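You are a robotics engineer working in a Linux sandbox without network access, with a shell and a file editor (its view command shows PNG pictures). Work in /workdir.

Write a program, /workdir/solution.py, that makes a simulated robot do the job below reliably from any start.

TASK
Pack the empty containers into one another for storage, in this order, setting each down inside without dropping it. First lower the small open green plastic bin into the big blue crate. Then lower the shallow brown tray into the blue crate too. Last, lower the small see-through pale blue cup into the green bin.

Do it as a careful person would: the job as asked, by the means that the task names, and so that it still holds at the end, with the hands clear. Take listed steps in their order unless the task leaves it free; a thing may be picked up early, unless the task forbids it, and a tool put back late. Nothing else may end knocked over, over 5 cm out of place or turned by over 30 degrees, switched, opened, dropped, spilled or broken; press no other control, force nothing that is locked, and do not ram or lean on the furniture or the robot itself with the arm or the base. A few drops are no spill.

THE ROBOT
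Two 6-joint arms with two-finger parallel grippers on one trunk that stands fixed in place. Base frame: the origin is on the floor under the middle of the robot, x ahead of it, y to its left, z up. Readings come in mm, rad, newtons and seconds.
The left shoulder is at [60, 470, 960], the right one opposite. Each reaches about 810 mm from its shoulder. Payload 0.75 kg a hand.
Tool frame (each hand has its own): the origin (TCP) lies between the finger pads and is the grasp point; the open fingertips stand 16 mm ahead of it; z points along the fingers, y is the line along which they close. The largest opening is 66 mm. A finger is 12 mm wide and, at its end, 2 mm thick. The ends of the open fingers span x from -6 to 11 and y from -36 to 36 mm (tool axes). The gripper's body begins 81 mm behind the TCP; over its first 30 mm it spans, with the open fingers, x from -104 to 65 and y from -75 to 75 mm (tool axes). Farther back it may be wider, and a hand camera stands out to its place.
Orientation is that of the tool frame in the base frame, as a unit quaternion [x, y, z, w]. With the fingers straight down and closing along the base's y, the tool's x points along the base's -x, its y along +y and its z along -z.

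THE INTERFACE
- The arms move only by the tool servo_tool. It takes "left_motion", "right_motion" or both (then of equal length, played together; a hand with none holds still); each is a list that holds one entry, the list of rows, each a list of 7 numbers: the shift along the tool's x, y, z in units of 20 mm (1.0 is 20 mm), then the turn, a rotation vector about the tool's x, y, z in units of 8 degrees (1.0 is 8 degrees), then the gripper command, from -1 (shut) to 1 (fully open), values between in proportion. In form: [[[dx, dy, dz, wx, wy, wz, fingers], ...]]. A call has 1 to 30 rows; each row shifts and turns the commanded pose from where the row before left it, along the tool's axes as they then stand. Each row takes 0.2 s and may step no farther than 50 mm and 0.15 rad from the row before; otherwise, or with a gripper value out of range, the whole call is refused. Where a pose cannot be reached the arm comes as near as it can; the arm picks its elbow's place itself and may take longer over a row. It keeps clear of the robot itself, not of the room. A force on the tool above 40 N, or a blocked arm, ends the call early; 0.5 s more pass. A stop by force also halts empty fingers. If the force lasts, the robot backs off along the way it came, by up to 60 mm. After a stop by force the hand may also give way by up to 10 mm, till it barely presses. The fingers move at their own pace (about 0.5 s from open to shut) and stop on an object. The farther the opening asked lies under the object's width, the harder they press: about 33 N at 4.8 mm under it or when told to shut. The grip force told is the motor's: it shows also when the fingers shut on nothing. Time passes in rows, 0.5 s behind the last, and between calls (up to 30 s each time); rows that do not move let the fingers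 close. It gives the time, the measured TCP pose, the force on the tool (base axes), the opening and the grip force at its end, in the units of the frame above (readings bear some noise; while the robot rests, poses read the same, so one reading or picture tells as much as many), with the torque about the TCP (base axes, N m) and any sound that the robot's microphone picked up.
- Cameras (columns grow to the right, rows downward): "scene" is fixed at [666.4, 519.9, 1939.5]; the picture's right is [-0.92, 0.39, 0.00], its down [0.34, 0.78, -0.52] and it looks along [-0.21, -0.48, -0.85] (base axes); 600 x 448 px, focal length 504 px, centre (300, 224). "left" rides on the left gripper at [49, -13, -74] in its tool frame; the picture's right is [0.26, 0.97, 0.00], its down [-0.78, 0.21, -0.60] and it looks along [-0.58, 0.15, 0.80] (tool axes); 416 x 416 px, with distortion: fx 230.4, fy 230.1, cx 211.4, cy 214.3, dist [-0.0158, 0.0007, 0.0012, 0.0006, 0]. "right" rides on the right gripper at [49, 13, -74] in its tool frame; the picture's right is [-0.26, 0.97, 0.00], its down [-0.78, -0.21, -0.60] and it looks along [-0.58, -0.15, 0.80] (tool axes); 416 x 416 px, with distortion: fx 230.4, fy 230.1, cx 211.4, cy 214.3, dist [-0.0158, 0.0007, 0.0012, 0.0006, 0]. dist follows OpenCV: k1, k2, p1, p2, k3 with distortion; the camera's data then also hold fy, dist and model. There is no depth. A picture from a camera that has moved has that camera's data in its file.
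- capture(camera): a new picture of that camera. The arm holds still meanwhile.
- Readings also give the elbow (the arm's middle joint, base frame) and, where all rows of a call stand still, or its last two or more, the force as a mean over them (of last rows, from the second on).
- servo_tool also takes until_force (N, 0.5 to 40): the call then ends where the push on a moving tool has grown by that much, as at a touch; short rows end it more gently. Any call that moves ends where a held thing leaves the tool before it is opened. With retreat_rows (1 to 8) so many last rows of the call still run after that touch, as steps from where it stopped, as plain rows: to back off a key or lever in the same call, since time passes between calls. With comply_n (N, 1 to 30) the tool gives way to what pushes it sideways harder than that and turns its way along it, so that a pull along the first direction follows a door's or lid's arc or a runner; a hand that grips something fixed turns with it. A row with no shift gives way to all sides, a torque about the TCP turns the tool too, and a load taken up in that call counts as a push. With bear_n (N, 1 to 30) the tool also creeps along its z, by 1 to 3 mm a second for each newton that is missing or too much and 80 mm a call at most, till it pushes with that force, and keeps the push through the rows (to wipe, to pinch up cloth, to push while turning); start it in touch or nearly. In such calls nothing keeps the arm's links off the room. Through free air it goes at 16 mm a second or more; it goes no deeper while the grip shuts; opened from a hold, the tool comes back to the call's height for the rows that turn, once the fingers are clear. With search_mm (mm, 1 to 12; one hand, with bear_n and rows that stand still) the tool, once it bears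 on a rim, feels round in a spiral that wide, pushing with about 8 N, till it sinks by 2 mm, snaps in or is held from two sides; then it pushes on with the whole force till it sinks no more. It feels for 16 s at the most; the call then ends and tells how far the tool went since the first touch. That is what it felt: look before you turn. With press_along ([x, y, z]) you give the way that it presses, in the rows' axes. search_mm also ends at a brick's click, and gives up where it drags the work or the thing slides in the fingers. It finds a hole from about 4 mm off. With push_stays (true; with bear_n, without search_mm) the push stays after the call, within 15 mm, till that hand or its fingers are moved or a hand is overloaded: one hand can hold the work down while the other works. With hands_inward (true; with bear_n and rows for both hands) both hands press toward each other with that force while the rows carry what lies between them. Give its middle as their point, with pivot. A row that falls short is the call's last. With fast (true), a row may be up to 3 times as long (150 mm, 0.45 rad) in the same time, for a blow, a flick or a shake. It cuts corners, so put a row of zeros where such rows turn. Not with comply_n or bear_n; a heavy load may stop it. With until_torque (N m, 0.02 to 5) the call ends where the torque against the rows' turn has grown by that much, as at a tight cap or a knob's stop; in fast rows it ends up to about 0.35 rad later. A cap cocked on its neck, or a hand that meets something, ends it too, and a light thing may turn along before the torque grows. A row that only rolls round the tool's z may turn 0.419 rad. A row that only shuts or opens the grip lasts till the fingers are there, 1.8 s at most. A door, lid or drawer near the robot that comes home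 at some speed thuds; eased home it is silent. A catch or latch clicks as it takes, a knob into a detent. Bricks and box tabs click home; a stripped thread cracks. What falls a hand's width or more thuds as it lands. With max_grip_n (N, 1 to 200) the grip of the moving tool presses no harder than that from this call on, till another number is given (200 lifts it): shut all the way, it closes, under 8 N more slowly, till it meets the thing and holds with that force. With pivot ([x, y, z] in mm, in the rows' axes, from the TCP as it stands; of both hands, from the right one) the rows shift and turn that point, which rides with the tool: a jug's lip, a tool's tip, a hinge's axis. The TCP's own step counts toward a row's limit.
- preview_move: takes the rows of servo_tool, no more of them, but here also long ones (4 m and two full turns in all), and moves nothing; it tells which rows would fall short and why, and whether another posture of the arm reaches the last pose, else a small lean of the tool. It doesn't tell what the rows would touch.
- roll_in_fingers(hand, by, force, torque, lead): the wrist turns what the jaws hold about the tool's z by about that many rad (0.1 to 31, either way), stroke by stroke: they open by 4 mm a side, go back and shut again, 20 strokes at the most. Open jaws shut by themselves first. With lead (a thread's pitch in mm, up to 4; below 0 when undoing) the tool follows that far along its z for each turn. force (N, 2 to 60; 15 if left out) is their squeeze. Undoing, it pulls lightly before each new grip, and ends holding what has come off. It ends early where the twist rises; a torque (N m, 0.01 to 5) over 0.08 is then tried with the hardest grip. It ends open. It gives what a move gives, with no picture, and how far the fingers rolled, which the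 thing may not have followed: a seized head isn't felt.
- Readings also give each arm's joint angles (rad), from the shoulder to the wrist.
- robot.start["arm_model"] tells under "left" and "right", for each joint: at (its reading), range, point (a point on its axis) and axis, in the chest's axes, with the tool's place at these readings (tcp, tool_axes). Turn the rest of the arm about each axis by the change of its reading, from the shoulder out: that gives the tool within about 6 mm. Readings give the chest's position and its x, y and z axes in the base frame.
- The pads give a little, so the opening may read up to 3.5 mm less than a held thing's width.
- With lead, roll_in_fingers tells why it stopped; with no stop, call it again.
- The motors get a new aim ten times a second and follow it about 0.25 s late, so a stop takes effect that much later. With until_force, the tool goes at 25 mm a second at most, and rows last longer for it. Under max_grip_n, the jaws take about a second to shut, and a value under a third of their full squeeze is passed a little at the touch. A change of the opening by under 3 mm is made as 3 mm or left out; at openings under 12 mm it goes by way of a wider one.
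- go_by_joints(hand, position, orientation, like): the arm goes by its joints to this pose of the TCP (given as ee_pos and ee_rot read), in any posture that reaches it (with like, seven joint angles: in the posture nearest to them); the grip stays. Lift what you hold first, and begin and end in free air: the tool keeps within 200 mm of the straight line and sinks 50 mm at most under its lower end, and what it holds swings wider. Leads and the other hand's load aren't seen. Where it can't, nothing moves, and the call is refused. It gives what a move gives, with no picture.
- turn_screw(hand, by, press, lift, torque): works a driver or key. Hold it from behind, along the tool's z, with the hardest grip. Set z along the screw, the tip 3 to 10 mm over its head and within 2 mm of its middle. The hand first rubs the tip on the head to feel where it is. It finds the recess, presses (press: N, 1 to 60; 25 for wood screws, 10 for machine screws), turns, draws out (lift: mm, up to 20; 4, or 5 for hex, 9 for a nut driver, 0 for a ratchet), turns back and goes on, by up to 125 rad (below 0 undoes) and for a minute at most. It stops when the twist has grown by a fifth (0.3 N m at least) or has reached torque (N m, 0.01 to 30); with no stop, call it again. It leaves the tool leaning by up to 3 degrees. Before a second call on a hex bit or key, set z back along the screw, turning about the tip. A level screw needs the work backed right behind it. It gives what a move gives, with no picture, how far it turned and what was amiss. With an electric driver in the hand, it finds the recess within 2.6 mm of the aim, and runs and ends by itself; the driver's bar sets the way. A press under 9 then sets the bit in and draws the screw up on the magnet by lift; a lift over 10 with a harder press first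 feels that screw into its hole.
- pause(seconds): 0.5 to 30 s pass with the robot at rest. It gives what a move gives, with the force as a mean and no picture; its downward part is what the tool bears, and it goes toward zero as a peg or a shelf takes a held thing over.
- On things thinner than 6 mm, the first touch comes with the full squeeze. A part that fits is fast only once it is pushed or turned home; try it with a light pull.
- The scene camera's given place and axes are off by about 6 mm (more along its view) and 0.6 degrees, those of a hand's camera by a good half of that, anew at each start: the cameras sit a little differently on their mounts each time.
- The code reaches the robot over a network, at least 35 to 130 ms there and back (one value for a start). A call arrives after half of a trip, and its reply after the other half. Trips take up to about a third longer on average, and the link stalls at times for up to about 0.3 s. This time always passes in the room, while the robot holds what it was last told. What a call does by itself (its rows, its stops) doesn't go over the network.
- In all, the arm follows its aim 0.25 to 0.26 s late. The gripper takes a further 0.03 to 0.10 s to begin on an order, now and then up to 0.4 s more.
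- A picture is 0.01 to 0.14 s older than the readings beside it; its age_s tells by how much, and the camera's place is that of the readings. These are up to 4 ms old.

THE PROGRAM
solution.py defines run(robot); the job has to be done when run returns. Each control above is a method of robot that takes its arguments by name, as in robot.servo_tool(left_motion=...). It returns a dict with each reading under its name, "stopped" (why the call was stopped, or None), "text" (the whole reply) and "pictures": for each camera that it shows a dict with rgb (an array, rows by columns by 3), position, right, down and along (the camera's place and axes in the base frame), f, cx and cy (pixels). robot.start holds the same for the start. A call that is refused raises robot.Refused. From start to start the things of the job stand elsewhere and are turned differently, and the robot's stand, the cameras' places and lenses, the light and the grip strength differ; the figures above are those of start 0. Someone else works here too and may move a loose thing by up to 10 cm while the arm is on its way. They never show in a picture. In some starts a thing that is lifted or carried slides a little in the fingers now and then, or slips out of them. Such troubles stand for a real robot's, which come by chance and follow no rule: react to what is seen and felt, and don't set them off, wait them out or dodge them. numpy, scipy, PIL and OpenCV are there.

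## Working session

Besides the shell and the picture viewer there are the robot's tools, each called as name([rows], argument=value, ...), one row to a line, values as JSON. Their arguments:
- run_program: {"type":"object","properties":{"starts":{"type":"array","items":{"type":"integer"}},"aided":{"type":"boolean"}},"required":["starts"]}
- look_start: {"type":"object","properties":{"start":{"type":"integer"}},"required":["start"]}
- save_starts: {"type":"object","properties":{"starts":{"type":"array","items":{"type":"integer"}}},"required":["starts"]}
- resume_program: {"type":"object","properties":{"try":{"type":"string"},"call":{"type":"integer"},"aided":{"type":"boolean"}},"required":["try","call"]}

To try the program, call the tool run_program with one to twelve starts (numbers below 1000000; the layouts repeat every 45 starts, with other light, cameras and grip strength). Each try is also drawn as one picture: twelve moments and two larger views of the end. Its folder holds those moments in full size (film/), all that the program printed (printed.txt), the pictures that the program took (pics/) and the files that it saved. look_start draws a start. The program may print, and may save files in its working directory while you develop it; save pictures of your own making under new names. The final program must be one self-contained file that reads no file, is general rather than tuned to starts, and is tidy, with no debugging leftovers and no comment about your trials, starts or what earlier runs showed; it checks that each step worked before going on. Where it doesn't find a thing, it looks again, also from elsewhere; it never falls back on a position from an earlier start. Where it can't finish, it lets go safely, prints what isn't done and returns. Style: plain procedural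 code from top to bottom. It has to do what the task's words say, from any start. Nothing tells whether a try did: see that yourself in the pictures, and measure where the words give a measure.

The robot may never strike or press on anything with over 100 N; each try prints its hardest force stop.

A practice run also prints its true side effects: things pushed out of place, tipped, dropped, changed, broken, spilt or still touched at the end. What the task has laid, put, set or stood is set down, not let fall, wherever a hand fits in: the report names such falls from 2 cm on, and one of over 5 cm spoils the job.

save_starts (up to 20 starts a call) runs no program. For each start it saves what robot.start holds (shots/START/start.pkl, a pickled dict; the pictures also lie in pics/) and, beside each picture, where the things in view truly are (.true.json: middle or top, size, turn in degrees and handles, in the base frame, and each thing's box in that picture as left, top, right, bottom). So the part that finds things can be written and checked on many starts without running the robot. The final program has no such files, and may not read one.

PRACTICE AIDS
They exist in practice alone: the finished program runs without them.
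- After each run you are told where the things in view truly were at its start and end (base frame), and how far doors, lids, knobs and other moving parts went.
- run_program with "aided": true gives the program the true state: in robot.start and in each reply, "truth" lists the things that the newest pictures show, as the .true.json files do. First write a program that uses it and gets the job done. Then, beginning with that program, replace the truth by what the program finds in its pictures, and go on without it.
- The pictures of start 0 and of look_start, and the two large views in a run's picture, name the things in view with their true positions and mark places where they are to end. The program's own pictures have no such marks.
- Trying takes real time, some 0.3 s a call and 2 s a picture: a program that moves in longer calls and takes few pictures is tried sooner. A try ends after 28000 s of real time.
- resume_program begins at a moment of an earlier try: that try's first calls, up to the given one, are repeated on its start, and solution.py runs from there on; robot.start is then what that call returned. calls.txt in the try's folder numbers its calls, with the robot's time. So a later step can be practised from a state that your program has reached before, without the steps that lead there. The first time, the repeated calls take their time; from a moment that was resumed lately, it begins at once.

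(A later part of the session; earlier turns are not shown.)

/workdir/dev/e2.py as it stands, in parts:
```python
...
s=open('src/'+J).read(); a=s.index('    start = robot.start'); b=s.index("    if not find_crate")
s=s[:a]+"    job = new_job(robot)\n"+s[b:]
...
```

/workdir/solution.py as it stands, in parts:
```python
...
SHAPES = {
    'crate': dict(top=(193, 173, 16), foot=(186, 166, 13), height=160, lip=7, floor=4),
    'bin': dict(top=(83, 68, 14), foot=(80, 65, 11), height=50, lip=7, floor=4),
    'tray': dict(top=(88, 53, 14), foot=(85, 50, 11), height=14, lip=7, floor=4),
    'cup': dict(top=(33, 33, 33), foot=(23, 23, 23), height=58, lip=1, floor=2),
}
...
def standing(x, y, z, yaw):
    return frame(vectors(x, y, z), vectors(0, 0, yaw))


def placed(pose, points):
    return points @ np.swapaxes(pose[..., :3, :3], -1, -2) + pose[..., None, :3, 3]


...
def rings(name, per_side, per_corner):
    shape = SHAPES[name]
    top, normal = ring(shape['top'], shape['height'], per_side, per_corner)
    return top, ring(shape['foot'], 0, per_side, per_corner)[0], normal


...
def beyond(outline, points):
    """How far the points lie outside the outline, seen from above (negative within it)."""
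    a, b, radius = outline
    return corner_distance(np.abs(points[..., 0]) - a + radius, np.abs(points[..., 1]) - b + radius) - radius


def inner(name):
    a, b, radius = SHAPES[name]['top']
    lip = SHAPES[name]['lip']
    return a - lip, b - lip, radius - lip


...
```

run_program(starts=[35,36,37,38,39,40,41,42,43,44], aided=false)

```text
start 35: the program ran to its end; ended at 193 s after 132 calls; force stops 0; side effects: none; picture: runs/022_start35/film.png
truly, at the start (base frame, mm): capsule box middle [410.0, -305.0, 935.0], turned 15.0 degrees; can box middle [470.0, -13.0, 994.0], turned -90.0 degrees; finds tray middle [450.0, 288.0, 921.0], turned 88.0 degrees; dosing cup middle [565.0, -263.0, 939.0], turned -165.0 degrees; freshener button middle [568.0, -672.0, 1079.0], slid to -0.0 (shut 0.0, open 4.0); scouring sponge middle [578.0, 299.0, 987.0]; air freshener middle [568.0, -672.0, 989.0], turned -125.0 degrees; tap spout middle [681.0, 486.0, 1105.0], turned to -37.0 degrees (shut -37.0, open 20.0); dish cloth middle [591.0, 299.0, 953.0], its own corners [[590.0, 347.0, 946.0], [584.0, 341.0, 947.0], [519.0, 326.0, 941.0], [535.0, 331.0, 950.0]], 38% lying open; sponge middle [575.0, 290.0, 928.0]; liner pack middle [705.0, -605.0, 1099.0]; caddy lid middle [715.0, -600.0, 1080.0], turned -122.0 degrees
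truly, at the end (base frame, mm): capsule box middle [508.0, -89.0, 943.0], turned -1.0 degrees; can box middle [470.0, -13.0, 994.0], turned -90.0 degrees; finds tray middle [458.0, 95.0, 925.0], turned 180.0 degrees; dosing cup middle [521.0, -93.0, 951.0], turned 149.0 degrees; freshener button middle [568.0, -672.0, 1079.0], slid to -0.0 (shut 0.0, open 4.0); scouring sponge middle [578.0, 299.0, 987.0]; tap spout middle [681.0, 486.0, 1105.0], turned to -37.0 degrees (shut -37.0, open 20.0); air freshener middle [568.0, -672.0, 989.0], turned -125.0 degrees; dish cloth middle [591.0, 299.0, 953.0], its own corners [[590.0, 347.0, 946.0], [584.0, 341.0, 947.0], [519.0, 326.0, 941.0], [535.0, 331.0, 950.0]], 38% lying open; sponge middle [575.0, 290.0, 928.0]; liner pack middle [705.0, -605.0, 1099.0]; caddy lid middle [715.0, -600.0, 1080.0], turned -122.0 degrees
truly, parts that move: freshener button slides from 0 (shut) to 4 (open) mm: -0 at the start, -0 to -0 on the way, -0 at the end; tap spout turns from -37 (shut) to 20 (open) degrees: -37 at the start, -37 to -37 on the way, -37 at the end; cold tap turns from 0 (shut) to 90 (open) degrees: 0 at the start, 0 to 0 on the way, 0 at the end; hot tap turns from 0 (shut) to 90 (open) degrees: -0 at the start, -0 to -0 on the way, -0 at the end; room light switch turns from -10 (shut) to 10 (open) degrees: 10 at the start, 10 to 10 on the way, 10 at the end
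Setback in pack: it is not where it was

start 36: the program ran to its end; ended at 188 s after 129 calls; force stops 0; side effects: none; picture: runs/022_start36/film.png
truly, at the start (base frame, mm): capsule box middle [410.0, -324.0, 935.0], turned -101.0 degrees; can box middle [520.0, 37.0, 994.0], turned -90.0 degrees; finds tray middle [447.0, 367.0, 921.0], turned 76.0 degrees; dosing cup middle [559.0, -369.0, 939.0], turned 79.0 degrees; freshener button middle [618.0, -622.0, 1079.0], slid to -0.0 (shut 0.0, open 4.0); scouring sponge middle [628.0, 349.0, 987.0]; air freshener middle [618.0, -622.0, 989.0], turned -125.0 degrees; dish cloth middle [641.0, 349.0, 953.0], its own corners [[640.0, 397.0, 946.0], [634.0, 391.0, 947.0], [569.0, 376.0, 941.0], [585.0, 381.0, 950.0]], 38% lying open; sponge middle [625.0, 340.0, 928.0]; tap spout middle [731.0, 536.0, 1105.0], turned to -37.0 degrees (shut -37.0, open 20.0)
truly, at the end (base frame, mm): capsule box middle [551.0, -23.0, 943.0], turned -150.0 degrees; can box middle [520.0, 37.0, 994.0], turned -90.0 degrees; finds tray middle [474.0, 148.0, 925.0], turned 179.0 degrees; dosing cup middle [564.0, -28.0, 951.0], turned 94.0 degrees; freshener button middle [618.0, -622.0, 1079.0], slid to -0.0 (shut 0.0, open 4.0); scouring sponge middle [628.0, 349.0, 987.0]; air freshener middle [618.0, -622.0, 989.0], turned -125.0 degrees; sponge middle [625.0, 340.0, 928.0]; dish cloth middle [641.0, 349.0, 953.0], its own corners [[640.0, 397.0, 946.0], [634.0, 391.0, 947.0], [569.0, 376.0, 941.0], [585.0, 381.0, 950.0]], 38% lying open
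truly, parts that move: freshener button slides from 0 (shut) to 4 (open) mm: -0 at the start, -0 to -0 on the way, -0 at the end; tap spout turns from -37 (shut) to 20 (open) degrees: -37 at the start, -37 to -37 on the way, -37 at the end; cold tap turns from 0 (shut) to 90 (open) degrees: 0 at the start, 0 to 0 on the way, 0 at the end; boiler spur switch turns from -10 (shut) to 10 (open) degrees: 10 at the start, 10 to 10 on the way, 10 at the end; hot tap turns from 0 (shut) to 90 (open) degrees: -0 at the start, -0 to -0 on the way, -0 at the end
Setback in pack: it is not where it was

start 37: the program ran to its end; ended at 189 s after 121 calls; force stops 0; side effects: none; picture: runs/022_start37/film.png
truly, at the start (base frame, mm): capsule box middle [405.0, -320.0, 935.0], turned -170.0 degrees; can box middle [405.0, 41.0, 994.0], turned 100.0 degrees; finds tray middle [439.0, 338.0, 921.0], turned -171.0 degrees; dosing cup middle [568.0, -316.0, 939.0], turned 136.0 degrees; freshener button middle [618.0, -622.0, 1079.0], slid to -0.0 (shut 0.0, open 4.0); scouring sponge middle [628.0, 349.0, 987.0]; air freshener middle [618.0, -622.0, 989.0], turned -125.0 degrees; dish cloth middle [641.0, 349.0, 953.0], its own corners [[640.0, 397.0, 946.0], [634.0, 391.0, 947.0], [569.0, 376.0, 941.0], [585.0, 381.0, 950.0]], 38% lying open; sponge middle [625.0, 340.0, 928.0]; tap spout middle [731.0, 536.0, 1105.0], turned to -37.0 degrees (shut -37.0, open 20.0)
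truly, at the end (base frame, mm): capsule box middle [451.0, -25.0, 943.0], turned -164.0 degrees; can box middle [405.0, 41.0, 994.0], turned 100.0 degrees; finds tray middle [343.0, 122.0, 925.0], turned 7.0 degrees; dosing cup middle [463.0, -29.0, 951.0], turned 152.0 degrees; freshener button middle [618.0, -622.0, 1079.0], slid to -0.0 (shut 0.0, open 4.0); air freshener middle [618.0, -622.0, 989.0], turned -125.0 degrees; scouring sponge middle [628.0, 349.0, 987.0]; sponge middle [625.0, 340.0, 928.0]; dish cloth middle [641.0, 349.0, 953.0], its own corners [[640.0, 397.0, 946.0], [634.0, 391.0, 947.0], [569.0, 376.0, 941.0], [585.0, 381.0, 950.0]], 38% lying open
truly, parts that move: freshener button slides from 0 (shut) to 4 (open) mm: -0 at the start, -0 to -0 on the way, -0 at the end; tap spout turns from -37 (shut) to 20 (open) degrees: -37 at the start, -37 to -37 on the way, -37 at the end; cold tap turns from 0 (shut) to 90 (open) degrees: 0 at the start, 0 to 0 on the way, 0 at the end

start 38: the program ran to its end; ended at 180 s after 121 calls; force stops 0; side effects: none; picture: runs/022_start38/film.png
truly, at the start (base frame, mm): capsule box middle [375.0, -407.0, 935.0], turned 164.0 degrees; can box middle [440.0, -15.0, 994.0], turned 90.0 degrees; finds tray middle [446.0, 312.0, 921.0], turned 116.0 degrees; dosing cup middle [563.0, -352.0, 939.0], turned -110.0 degrees; freshener button middle [568.0, -672.0, 1079.0], slid to -0.0 (shut 0.0, open 4.0); scouring sponge middle [578.0, 299.0, 987.0]; air freshener middle [568.0, -672.0, 989.0], turned -125.0 degrees; tap spout middle [681.0, 486.0, 1105.0], turned to -37.0 degrees (shut -37.0, open 20.0); dish cloth middle [591.0, 299.0, 953.0], its own corners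 [[590.0, 347.0, 946.0], [584.0, 341.0, 947.0], [519.0, 326.0, 941.0], [535.0, 331.0, 950.0]], 38% lying open; sponge middle [575.0, 290.0, 928.0]; liner pack middle [705.0, -605.0, 1099.0]; caddy lid middle [715.0, -600.0, 1080.0], turned -122.0 degrees
truly, at the end (base frame, mm): capsule box middle [461.0, -104.0, 943.0], turned 178.0 degrees; can box middle [440.0, -15.0, 994.0], turned 90.0 degrees; finds tray middle [410.0, 81.0, 925.0], turned -180.0 degrees; dosing cup middle [475.0, -111.0, 951.0], turned -113.0 degrees; freshener button middle [568.0, -672.0, 1079.0], slid to -0.0 (shut 0.0, open 4.0); scouring sponge middle [578.0, 299.0, 987.0]; tap spout middle [681.0, 486.0, 1105.0], turned to -37.0 degrees (shut -37.0, open 20.0); air freshener middle [568.0, -672.0, 989.0], turned -125.0 degrees; dish cloth middle [591.0, 299.0, 953.0], its own corners [[590.0, 347.0, 946.0], [584.0, 341.0, 947.0], [519.0, 326.0, 941.0], [535.0, 331.0, 950.0]], 38% lying open; sponge middle [575.0, 290.0, 928.0]; liner pack middle [705.0, -605.0, 1099.0]
truly, parts that move: freshener button slides from 0 (shut) to 4 (open) mm: -0 at the start, -0 to -0 on the way, -0 at the end; tap spout turns from -37 (shut) to 20 (open) degrees: -37 at the start, -37 to -37 on the way, -37 at the end; cold tap turns from 0 (shut) to 90 (open) degrees: 0 at the start, 0 to 0 on the way, 0 at the end; hot tap turns from 0 (shut) to 90 (open) degrees: -0 at the start, -0 to -0 on the way, -0 at the end; room light switch turns from -10 (shut) to 10 (open) degrees: 10 at the start, 10 to 10 on the way, 10 at the end

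start 39: the program ran to its end; ended at 184 s after 120 calls; force stops 0; side effects: none; picture: runs/022_start39/film.png
truly, at the start (base frame, mm): capsule box middle [417.0, -402.0, 935.0], turned 100.0 degrees; can box middle [470.0, -13.0, 994.0], turned -90.0 degrees; finds tray middle [397.0, 302.0, 921.0], turned 18.0 degrees; dosing cup middle [503.0, -251.0, 939.0], turned 94.0 degrees; freshener button middle [568.0, -672.0, 1079.0], slid to -0.0 (shut 0.0, open 4.0); scouring sponge middle [578.0, 299.0, 987.0]; air freshener middle [568.0, -672.0, 989.0], turned -125.0 degrees; tap spout middle [681.0, 486.0, 1105.0], turned to -37.0 degrees (shut -37.0, open 20.0); dish cloth middle [591.0, 299.0, 953.0], its own corners [[590.0, 347.0, 946.0], [584.0, 341.0, 947.0], [519.0, 326.0, 941.0], [535.0, 331.0, 950.0]], 38% lying open; sponge middle [575.0, 290.0, 928.0]; liner pack middle [705.0, -605.0, 1099.0]; caddy lid middle [715.0, -600.0, 1080.0], turned -122.0 degrees
truly, at the end (base frame, mm): capsule box middle [417.0, -106.0, 943.0], turned -1.0 degrees; can box middle [470.0, -13.0, 994.0], turned -90.0 degrees; finds tray middle [494.0, 62.0, 925.0], turned 16.0 degrees; dosing cup middle [440.0, -115.0, 951.0], turned -7.0 degrees; freshener button middle [568.0, -672.0, 1079.0], slid to -0.0 (shut 0.0, open 4.0); air freshener middle [568.0, -672.0, 989.0], turned -125.0 degrees; scouring sponge middle [578.0, 299.0, 987.0]; tap spout middle [681.0, 486.0, 1105.0], turned to -37.0 degrees (shut -37.0, open 20.0); dish cloth middle [591.0, 299.0, 953.0], its own corners [[590.0, 347.0, 946.0], [584.0, 341.0, 947.0], [519.0, 326.0, 941.0], [535.0, 331.0, 950.0]], 38% lying open; sponge middle [575.0, 290.0, 928.0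]; liner pack middle [705.0, -605.0, 1099.0]; caddy lid middle [715.0, -600.0, 1080.0], turned -122.0 degrees
truly, parts that move: freshener button slides from 0 (shut) to 4 (open) mm: -0 at the start, -0 to -0 on the way, -0 at the end; tap spout turns from -37 (shut) to 20 (open) degrees: -37 at the start, -37 to -37 on the way, -37 at the end; cold tap turns from 0 (shut) to 90 (open) degrees: 0 at the start, 0 to 0 on the way, 0 at the end; hot tap turns from 0 (shut) to 90 (open) degrees: -0 at the start, -0 to -0 on the way, -0 at the end; first filling valve turns from 0 (shut) to 90 (open) degrees: -0 at the start, -0 to -0 on the way, -0 at the end; boiler spur switch turns from -10 (shut) to 10 (open) degrees: 10 at the start, 10 to 10 on the way, 10 at the end

start 40: the program ran to its end; ended at 180 s after 120 calls; force stops 0; side effects: none; picture: runs/022_start40/film.png
truly, at the start (base frame, mm): capsule box middle [448.0, -311.0, 935.0], turned 91.0 degrees; can box middle [520.0, 37.0, 994.0], turned -90.0 degrees; finds tray middle [450.0, 359.0, 921.0], turned -141.0 degrees; dosing cup middle [599.0, -389.0, 939.0], turned -104.0 degrees; room light switch middle [245.0, -690.0, 1174.0], turned to 10.0 degrees (shut -10.0, open 10.0); freshener button middle [618.0, -622.0, 1079.0], slid to -0.0 (shut 0.0, open 4.0); scouring sponge middle [628.0, 349.0, 987.0]; air freshener middle [618.0, -622.0, 989.0], turned -125.0 degrees; dish cloth middle [641.0, 349.0, 953.0], its own corners [[640.0, 397.0, 946.0], [634.0, 391.0, 947.0], [569.0, 376.0, 941.0], [585.0, 381.0, 950.0]], 38% lying open; sponge middle [625.0, 340.0, 928.0]; tap spout middle [731.0, 536.0, 1105.0], turned to -37.0 degrees (shut -37.0, open 20.0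)
truly, at the end (base frame, mm): capsule box middle [575.0, -28.0, 943.0], turned 69.0 degrees; can box middle [520.0, 37.0, 994.0], turned -90.0 degrees; finds tray middle [431.0, 98.0, 925.0], turned 89.0 degrees; dosing cup middle [569.0, -3.0, 951.0], turned -54.0 degrees; freshener button middle [618.0, -622.0, 1079.0], slid to -0.0 (shut 0.0, open 4.0); air freshener middle [618.0, -622.0, 989.0], turned -125.0 degrees; scouring sponge middle [628.0, 349.0, 987.0]; dish cloth middle [641.0, 349.0, 953.0], its own corners [[640.0, 397.0, 946.0], [634.0, 391.0, 947.0], [569.0, 376.0, 941.0], [585.0, 381.0, 950.0]], 38% lying open; sponge middle [625.0, 340.0, 928.0]
truly, parts that move: room light switch turns from -10 (shut) to 10 (open) degrees: 10 at the start, 10 to 10 on the way, 10 at the end; freshener button slides from 0 (shut) to 4 (open) mm: -0 at the start, -0 to -0 on the way, -0 at the end; tap spout turns from -37 (shut) to 20 (open) degrees: -37 at the start, -37 to -37 on the way, -37 at the end; cold tap turns from 0 (shut) to 90 (open) degrees: 0 at the start, 0 to 0 on the way, 0 at the end; hot tap turns from 0 (shut) to 90 (open) degrees: -0 at the start, -0 to -0 on the way, -0 at the end; boiler spur switch turns from -10 (shut) to 10 (open) degrees: 10 at the start, 10 to 10 on the way, 10 at the end

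start 41: the program ran to its end; ended at 215 s after 132 calls; force stops 0; side effects: none; picture: runs/022_start41/film.png
truly, at the start (base frame, mm): capsule box middle [395.0, -343.0, 935.0], turned -119.0 degrees; can box middle [470.0, 87.0, 994.0], turned -90.0 degrees; finds tray middle [377.0, 368.0, 921.0], turned 0.0 degrees; dosing cup middle [563.0, -236.0, 939.0], turned 18.0 degrees; room light switch middle [195.0, -640.0, 1174.0], turned to 10.0 degrees (shut -10.0, open 10.0); freshener button middle [568.0, -572.0, 1079.0], slid to -0.0 (shut 0.0, open 4.0); air freshener middle [568.0, -572.0, 989.0], turned -125.0 degrees; scouring sponge middle [578.0, 399.0, 987.0]; dish cloth middle [591.0, 399.0, 953.0], its own corners [[590.0, 447.0, 946.0], [584.0, 441.0, 947.0], [519.0, 426.0, 941.0], [535.0, 431.0, 950.0]], 38% lying open; sponge middle [575.0, 390.0, 928.0]; tap spout middle [681.0, 586.0, 1105.0], turned to -37.0 degrees (shut -37.0, open 20.0); lid middle [632.0, 303.0, 997.0], turned -100.0 degrees; liner pack middle [705.0, -505.0, 1099.0]; caddy lid middle [715.0, -500.0, 1080.0], turned -122.0 degrees; pine oil bottle middle [632.0, 303.0, 959.0], turned -100.0 degrees
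truly, at the end (base frame, mm): capsule box middle [482.0, 21.0, 943.0], turned -90.0 degrees; can box middle [470.0, 87.0, 994.0], turned -90.0 degrees; finds tray middle [416.0, 190.0, 925.0], turned 179.0 degrees; dosing cup middle [484.0, 44.0, 951.0], turned 70.0 degrees; room light switch middle [195.0, -640.0, 1174.0], turned to 10.0 degrees (shut -10.0, open 10.0); freshener button middle [568.0, -572.0, 1079.0], slid to -0.0 (shut 0.0, open 4.0); air freshener middle [568.0, -572.0, 989.0], turned -125.0 degrees; scouring sponge middle [578.0, 399.0, 987.0]; dish cloth middle [591.0, 399.0, 953.0], its own corners [[590.0, 447.0, 946.0], [584.0, 441.0, 947.0], [519.0, 426.0, 941.0], [535.0, 431.0, 950.0]], 38% lying open; sponge middle [575.0, 390.0, 928.0]; liner pack middle [705.0, -505.0, 1099.0]; lid middle [632.0, 303.0, 997.0], turned -100.0 degrees; caddy lid middle [715.0, -500.0, 1080.0], turned -122.0 degrees; pine oil bottle middle [632.0, 303.0, 959.0], turned -100.0 degrees
truly, parts that move: room light switch turns from -10 (shut) to 10 (open) degrees: 10 at the start, 10 to 10 on the way, 10 at the end; freshener button slides from 0 (shut) to 4 (open) mm: -0 at the start, -0 to -0 on the way, -0 at the end; tap spout turns from -37 (shut) to 20 (open) degrees: -37 at the start, -37 to -37 on the way, -37 at the end; boiler spur switch turns from -10 (shut) to 10 (open) degrees: 10 at the start, 10 to 10 on the way, 10 at the end
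Setback in pack: it is not where it was

start 42: the program ran to its end; ended at 190 s after 127 calls; force stops 0; side effects: none; picture: runs/022_start42/film.png
truly, at the start (base frame, mm): capsule box middle [382.0, -361.0, 935.0], turned -81.0 degrees; can box middle [404.0, -17.0, 994.0], turned -7.0 degrees; finds tray middle [440.0, 322.0, 921.0], turned 42.0 degrees; dosing cup middle [589.0, -297.0, 939.0], turned -32.0 degrees; freshener button middle [618.0, -622.0, 1079.0], slid to -0.0 (shut 0.0, open 4.0); scouring sponge middle [628.0, 349.0, 987.0]; air freshener middle [618.0, -622.0, 989.0], turned -125.0 degrees; dish cloth middle [641.0, 349.0, 953.0], its own corners [[640.0, 397.0, 946.0], [634.0, 391.0, 947.0], [569.0, 376.0, 941.0], [585.0, 381.0, 950.0]], 38% lying open; sponge middle [625.0, 340.0, 928.0]; tap spout middle [731.0, 536.0, 1105.0], turned to -37.0 degrees (shut -37.0, open 20.0)
truly, at the end (base frame, mm): capsule box middle [483.0, -67.0, 943.0], turned -100.0 degrees; can box middle [404.0, -17.0, 994.0], turned -7.0 degrees; finds tray middle [335.0, 38.0, 925.0], turned 85.0 degrees; dosing cup middle [482.0, -58.0, 951.0], turned 12.0 degrees; freshener button middle [618.0, -622.0, 1079.0], slid to -0.0 (shut 0.0, open 4.0); air freshener middle [618.0, -622.0, 989.0], turned -125.0 degrees; scouring sponge middle [628.0, 349.0, 987.0]; dish cloth middle [641.0, 349.0, 953.0], its own corners [[640.0, 397.0, 946.0], [634.0, 391.0, 947.0], [569.0, 376.0, 941.0], [585.0, 381.0, 950.0]], 38% lying open; sponge middle [625.0, 340.0, 928.0]; tap spout middle [731.0, 536.0, 1105.0], turned to -37.0 degrees (shut -37.0, open 20.0)
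truly, parts that move: freshener button slides from 0 (shut) to 4 (open) mm: -0 at the start, -0 to -0 on the way, -0 at the end; tap spout turns from -37 (shut) to 20 (open) degrees: -37 at the start, -37 to -37 on the way, -37 at the end; cold tap turns from 0 (shut) to 90 (open) degrees: 0 at the start, 0 to 0 on the way, 0 at the end
Setback in pack: it is not where it was

start 43: the program ran to its end; ended at 183 s after 122 calls; force stops 0; side effects: none; picture: runs/022_start43/film.png
truly, at the start (base frame, mm): capsule box middle [373.0, -369.0, 935.0], turned -138.0 degrees; can box middle [501.0, 28.0, 994.0], turned -3.0 degrees; finds tray middle [478.0, 361.0, 921.0], turned -37.0 degrees; dosing cup middle [576.0, -235.0, 939.0], turned -166.0 degrees; freshener button middle [618.0, -622.0, 1079.0], slid to -0.0 (shut 0.0, open 4.0); scouring sponge middle [628.0, 349.0, 987.0]; air freshener middle [618.0, -622.0, 989.0], turned -125.0 degrees; dish cloth middle [641.0, 349.0, 953.0], its own corners [[640.0, 397.0, 946.0], [634.0, 391.0, 947.0], [569.0, 376.0, 941.0], [585.0, 381.0, 950.0]], 38% lying open; sponge middle [625.0, 340.0, 928.0]; tap spout middle [731.0, 536.0, 1105.0], turned to -37.0 degrees (shut -37.0, open 20.0)
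truly, at the end (base frame, mm): capsule box middle [508.0, -42.0, 943.0], turned 177.0 degrees; can box middle [501.0, 28.0, 994.0], turned -3.0 degrees; finds tray middle [533.0, 113.0, 925.0], turned -2.0 degrees; dosing cup middle [529.0, -41.0, 951.0], turned 177.0 degrees; freshener button middle [618.0, -622.0, 1079.0], slid to -0.0 (shut 0.0, open 4.0); air freshener middle [618.0, -622.0, 989.0], turned -125.0 degrees; scouring sponge middle [628.0, 349.0, 987.0]; dish cloth middle [641.0, 349.0, 953.0], its own corners [[640.0, 397.0, 946.0], [634.0, 391.0, 947.0], [569.0, 376.0, 941.0], [585.0, 381.0, 950.0]], 38% lying open; sponge middle [625.0, 340.0, 928.0]; tap spout middle [731.0, 536.0, 1105.0], turned to -37.0 degrees (shut -37.0, open 20.0)
truly, parts that move: freshener button slides from 0 (shut) to 4 (open) mm: -0 at the start, -0 to -0 on the way, -0 at the end; tap spout turns from -37 (shut) to 20 (open) degrees: -37 at the start, -37 to -37 on the way, -37 at the end; cold tap turns from 0 (shut) to 90 (open) degrees: 0 at the start, 0 to 0 on the way, 0 at the end; hot tap turns from 0 (shut) to 90 (open) degrees: -0 at the start, -0 to -0 on the way, -0 at the end; boiler spur switch turns from -10 (shut) to 10 (open) degrees: 10 at the start, 10 to 10 on the way, 10 at the end

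start 44: the program ran to its end; ended at 186 s after 119 calls; force stops 0; side effects: none; picture: runs/022_start44/film.png
truly, at the start (base frame, mm): capsule box middle [474.0, -257.0, 935.0], turned 4.0 degrees; can box middle [570.0, 87.0, 994.0], turned -90.0 degrees; finds tray middle [494.0, 425.0, 921.0], turned -164.0 degrees; dosing cup middle [653.0, -241.0, 939.0], turned 157.0 degrees; freshener button middle [668.0, -572.0, 1079.0], slid to -0.0 (shut 0.0, open 4.0); air freshener middle [668.0, -572.0, 989.0], turned -125.0 degrees; scouring sponge middle [678.0, 399.0, 987.0]; sponge middle [675.0, 390.0, 928.0]
truly, at the end (base frame, mm): capsule box middle [583.0, 10.0, 943.0], turned -16.0 degrees; can box middle [570.0, 87.0, 994.0], turned -90.0 degrees; finds tray middle [621.0, 184.0, 925.0], turned -173.0 degrees; dosing cup middle [572.0, -4.0, 951.0], turned 174.0 degrees; freshener button middle [668.0, -572.0, 1079.0], slid to -0.0 (shut 0.0, open 4.0); scouring sponge middle [678.0, 399.0, 987.0]; air freshener middle [668.0, -572.0, 989.0], turned -125.0 degrees; sponge middle [675.0, 390.0, 928.0]; dish cloth middle [691.0, 399.0, 953.0], its own corners [[690.0, 447.0, 946.0], [684.0, 441.0, 947.0], [619.0, 426.0, 941.0], [635.0, 431.0, 950.0]], 38% lying open
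truly, parts that move: freshener button slides from 0 (shut) to 4 (open) mm: -0 at the start, -0 to -0 on the way, -0 at the end; tap spout turns from -37 (shut) to 20 (open) degrees: -37 at the start, -37 to -37 on the way, -37 at the end; cold tap turns from 0 (shut) to 90 (open) degrees: 0 at the start, 0 to 0 on the way, 0 at the end; boiler spur switch turns from -10 (shut) to 10 (open) degrees: 10 at the start, 10 to 10 on the way, 10 at the end; room light switch turns from -10 (shut) to 10 (open) degrees: 10 at the start, 10 to 10 on the way, 10 at the end
```

```bash
cd /workdir && cat > /tmp/chk.py <<'E'
import numpy as np, sys
sys.path.insert(0,'/workdir')
import solution as s
R={35:((470,-13,-90),(508,-89,-1),(458,95,180),(521,-93)),
36:((520,37,-90),(551,-23,-150),(474,148,179),(564,-28)),
37:((405,41,100),(451,-25,-164),(343,122,7),(463,-29)),
38:((440,-15,90),(461,-104,178),(410,81,-180),(475,-111)),
39:((470,-13,-90),(417,-106,-1),(494,62,16),(440,-115)),
40:((520,37,-90),(575,-28,69),(431,98,89),(569,-3)),
41:((470,87,-90),(482,21,-90),(416,190,179),(484,44)),
42:((404,-17,-7),(483,-67,-100),(335,38,85),(482,-58)),
43:((501,28,-3),(508,-42,177),(533,113,-2),(529,-41)),
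44:((570,87,-90),(583,10,-16),(621,184,-173),(572,-4))}
for k,(c,b,t,u) in R.items():
    P=lambda v: s.standing(v[0],v[1],0,np.radians(v[2]) if len(v)>2 else 0)
    def gap(n,p,m,q): return -s.beyond(s.inner(m), s.placed(np.linalg.inv(P(q))@P(p), s.rings(n,20,4)[0])).max()
    bt=s.beyond(s.SHAPES['bin']['top'], s.placed(np.linalg.inv(P(b))@P(t), s.rings('tray',20,4)[0])).min()
    print(k,'bin-in-crate %.0f tray-in-crate %.0f cup-in-bin %.0f tray-to-bin %.0f'%(gap('bin',b,'crate',c),gap('tray',t,'crate',c),gap('cup',u,'bin',b),bt))
E
python3 /tmp/chk.py; rm -rf __pycache__; cat runs/022_start*/printed.txt
```

```text
35 bin-in-crate 41 tray-in-crate 25 cup-in-bin 24 tray-to-bin 62
36 bin-in-crate 31 tray-in-crate 21 cup-in-bin 17 tray-to-bin 33
37 bin-in-crate 38 tray-in-crate 29 cup-in-bin 21 tray-to-bin 39
38 bin-in-crate 27 tray-in-crate 37 cup-in-bin 22 tray-to-bin 62
39 bin-in-crate 24 tray-in-crate 39 cup-in-bin 19 tray-to-bin 28
40 bin-in-crate 22 tray-in-crate 23 cup-in-bin 13 tray-to-bin 36
41 bin-in-crate 37 tray-in-crate 23 cup-in-bin 20 tray-to-bin 32
42 bin-in-crate 30 tray-in-crate 31 cup-in-bin 25 tray-to-bin 37
43 bin-in-crate 28 tray-in-crate 25 cup-in-bin 22 tray-to-bin 34
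44 bin-in-crate 24 tray-in-crate 23 cup-in-bin 12 tray-to-bin 31
Setback in pack: it is not where it was
Setback in pack: it is not where it was
Setback in pack: it is not where it was
Setback in pack: it is not where it was
```

View /workdir/runs/022_start44/film.png

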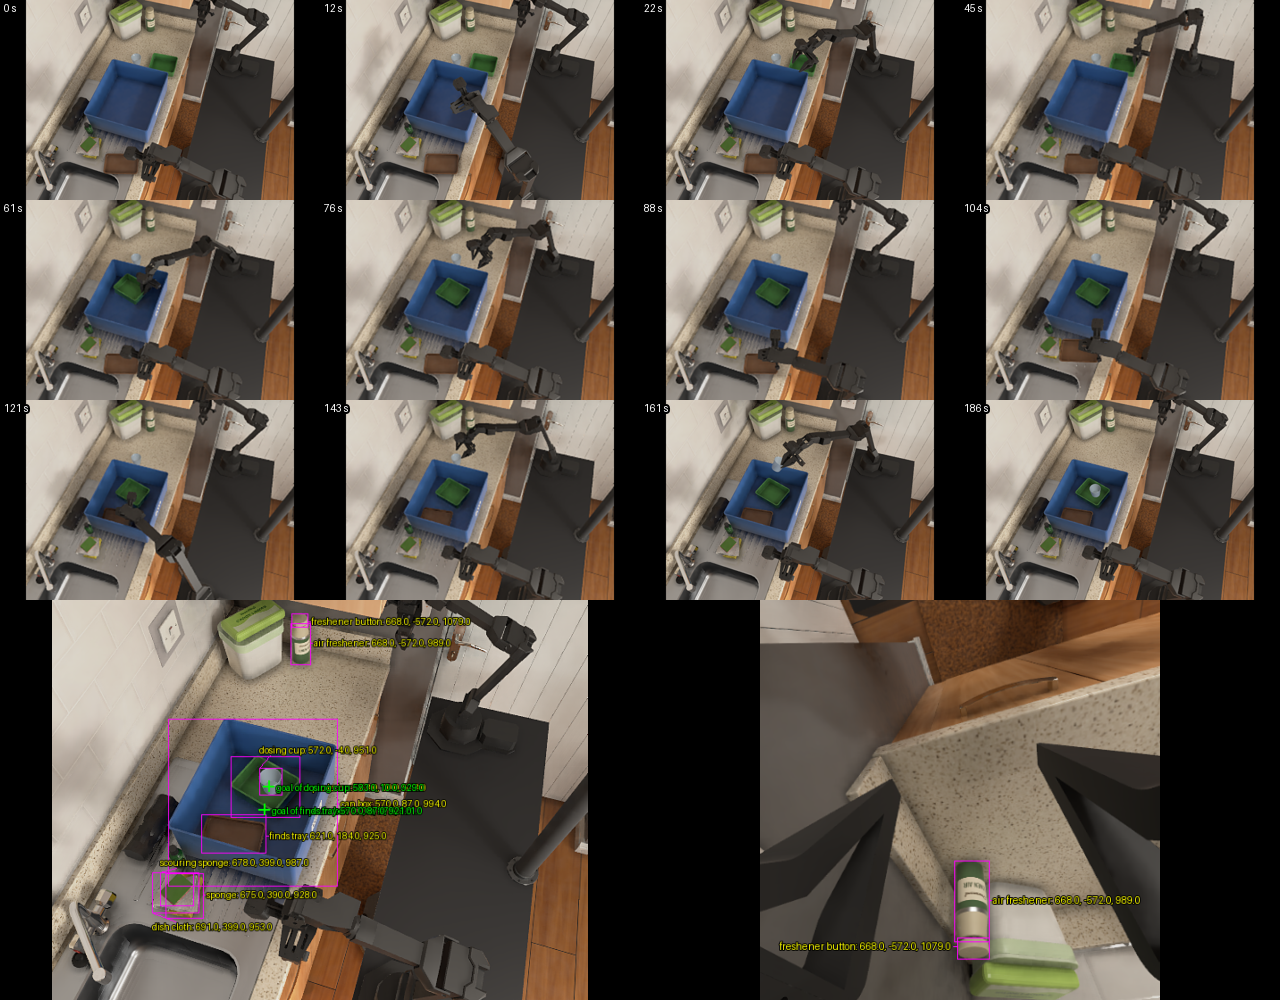

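View /workdir/runs/022_start41/film.png

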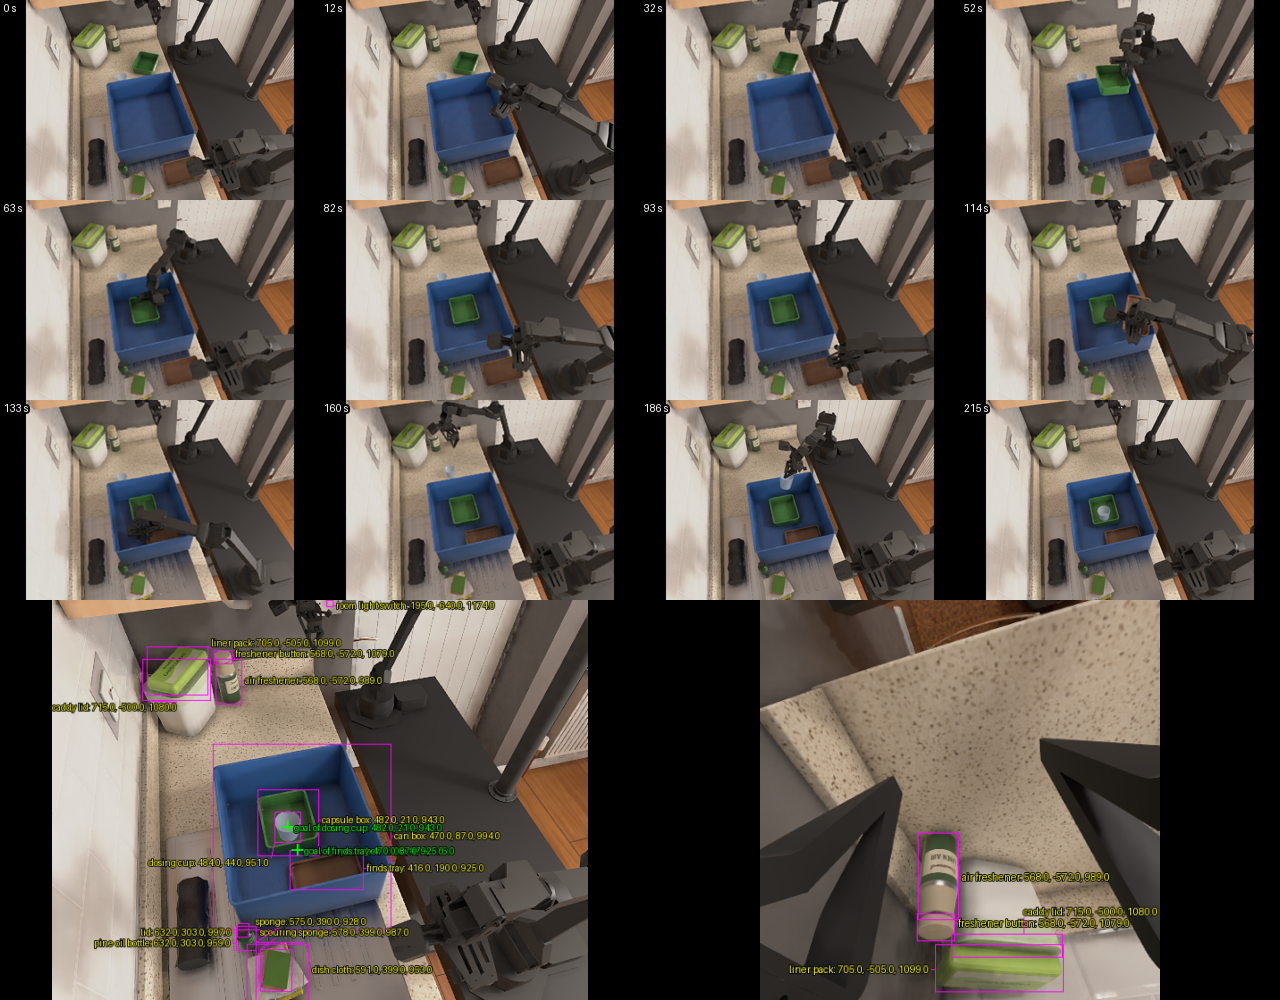

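```bash
cd /workdir && for k in 35 36 41 42; do echo == $k; ls runs/022_start$k/pics | grep png | tr '\n' ' '; echo; done; sed -n 1,12p runs/022_start35/calls.txt
```

```text
== 35
000_left.png 000_right.png 000_scene.png 001_scene.png 004_left.png 006_left.png 007_scene.png 009_left.png 013_right.png 015_right.png 016_scene.png 017_scene.png 019_right.png 022_right.png 024_right.png 026_right.png 030_right.png 032_right.png 045_scene.png 048_right.png 063_right.png 067_left.png 071_left.png 073_left.png 088_scene.png 091_left.png 108_left.png 112_right.png 116_right.png 118_right.png 123_right.png 126_right.png 128_right.png 140_scene.png 143_right.png 156_right.png 
== 36
000_left.png 000_right.png 000_scene.png 001_scene.png 004_left.png 006_left.png 007_scene.png 009_left.png 013_right.png 015_right.png 016_scene.png 018_right.png 020_right.png 024_right.png 026_right.png 039_scene.png 042_right.png 059_right.png 063_left.png 067_left.png 069_left.png 085_scene.png 088_left.png 103_left.png 107_right.png 110_right.png 112_right.png 117_right.png 121_right.png 123_right.png 135_scene.png 138_right.png 152_right.png 
== 41
000_left.png 000_right.png 000_scene.png 001_scene.png 004_left.png 006_left.png 007_scene.png 009_left.png 013_right.png 015_right.png 016_scene.png 018_right.png 020_right.png 024_right.png 026_right.png 039_scene.png 042_right.png 059_right.png 063_left.png 067_left.png 069_left.png 087_scene.png 090_left.png 104_left.png 108_right.png 112_right.png 114_right.png 119_right.png 122_right.png 124_right.png 137_scene.png 140_right.png 156_right.png 
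== 42
000_left.png 000_right.png 000_scene.png 001_scene.png 004_left.png 006_left.png 007_scene.png 009_left.png 013_right.png 016_right.png 017_scene.png 019_right.png 022_right.png 026_right.png 028_right.png 033_right.png 037_right.png 039_right.png 052_scene.png 055_right.png 070_right.png 074_left.png 078_left.png 080_left.png 095_scene.png 098_left.png 113_left.png 116_right.png 120_right.png 122_right.png 134_scene.png 137_right.png 152_right.png 
1 0.2 s capture
2 7.9 s servo_tool
3 8.0 s capture
4 9.1 s servo_tool
5 9.2 s capture
6 9.3 s capture
7 11.7 s servo_tool
8 11.8 s capture
9 14.0 s servo_tool
10 17.6 s servo_tool
11 17.7 s capture
12 18.8 s servo_tool
```

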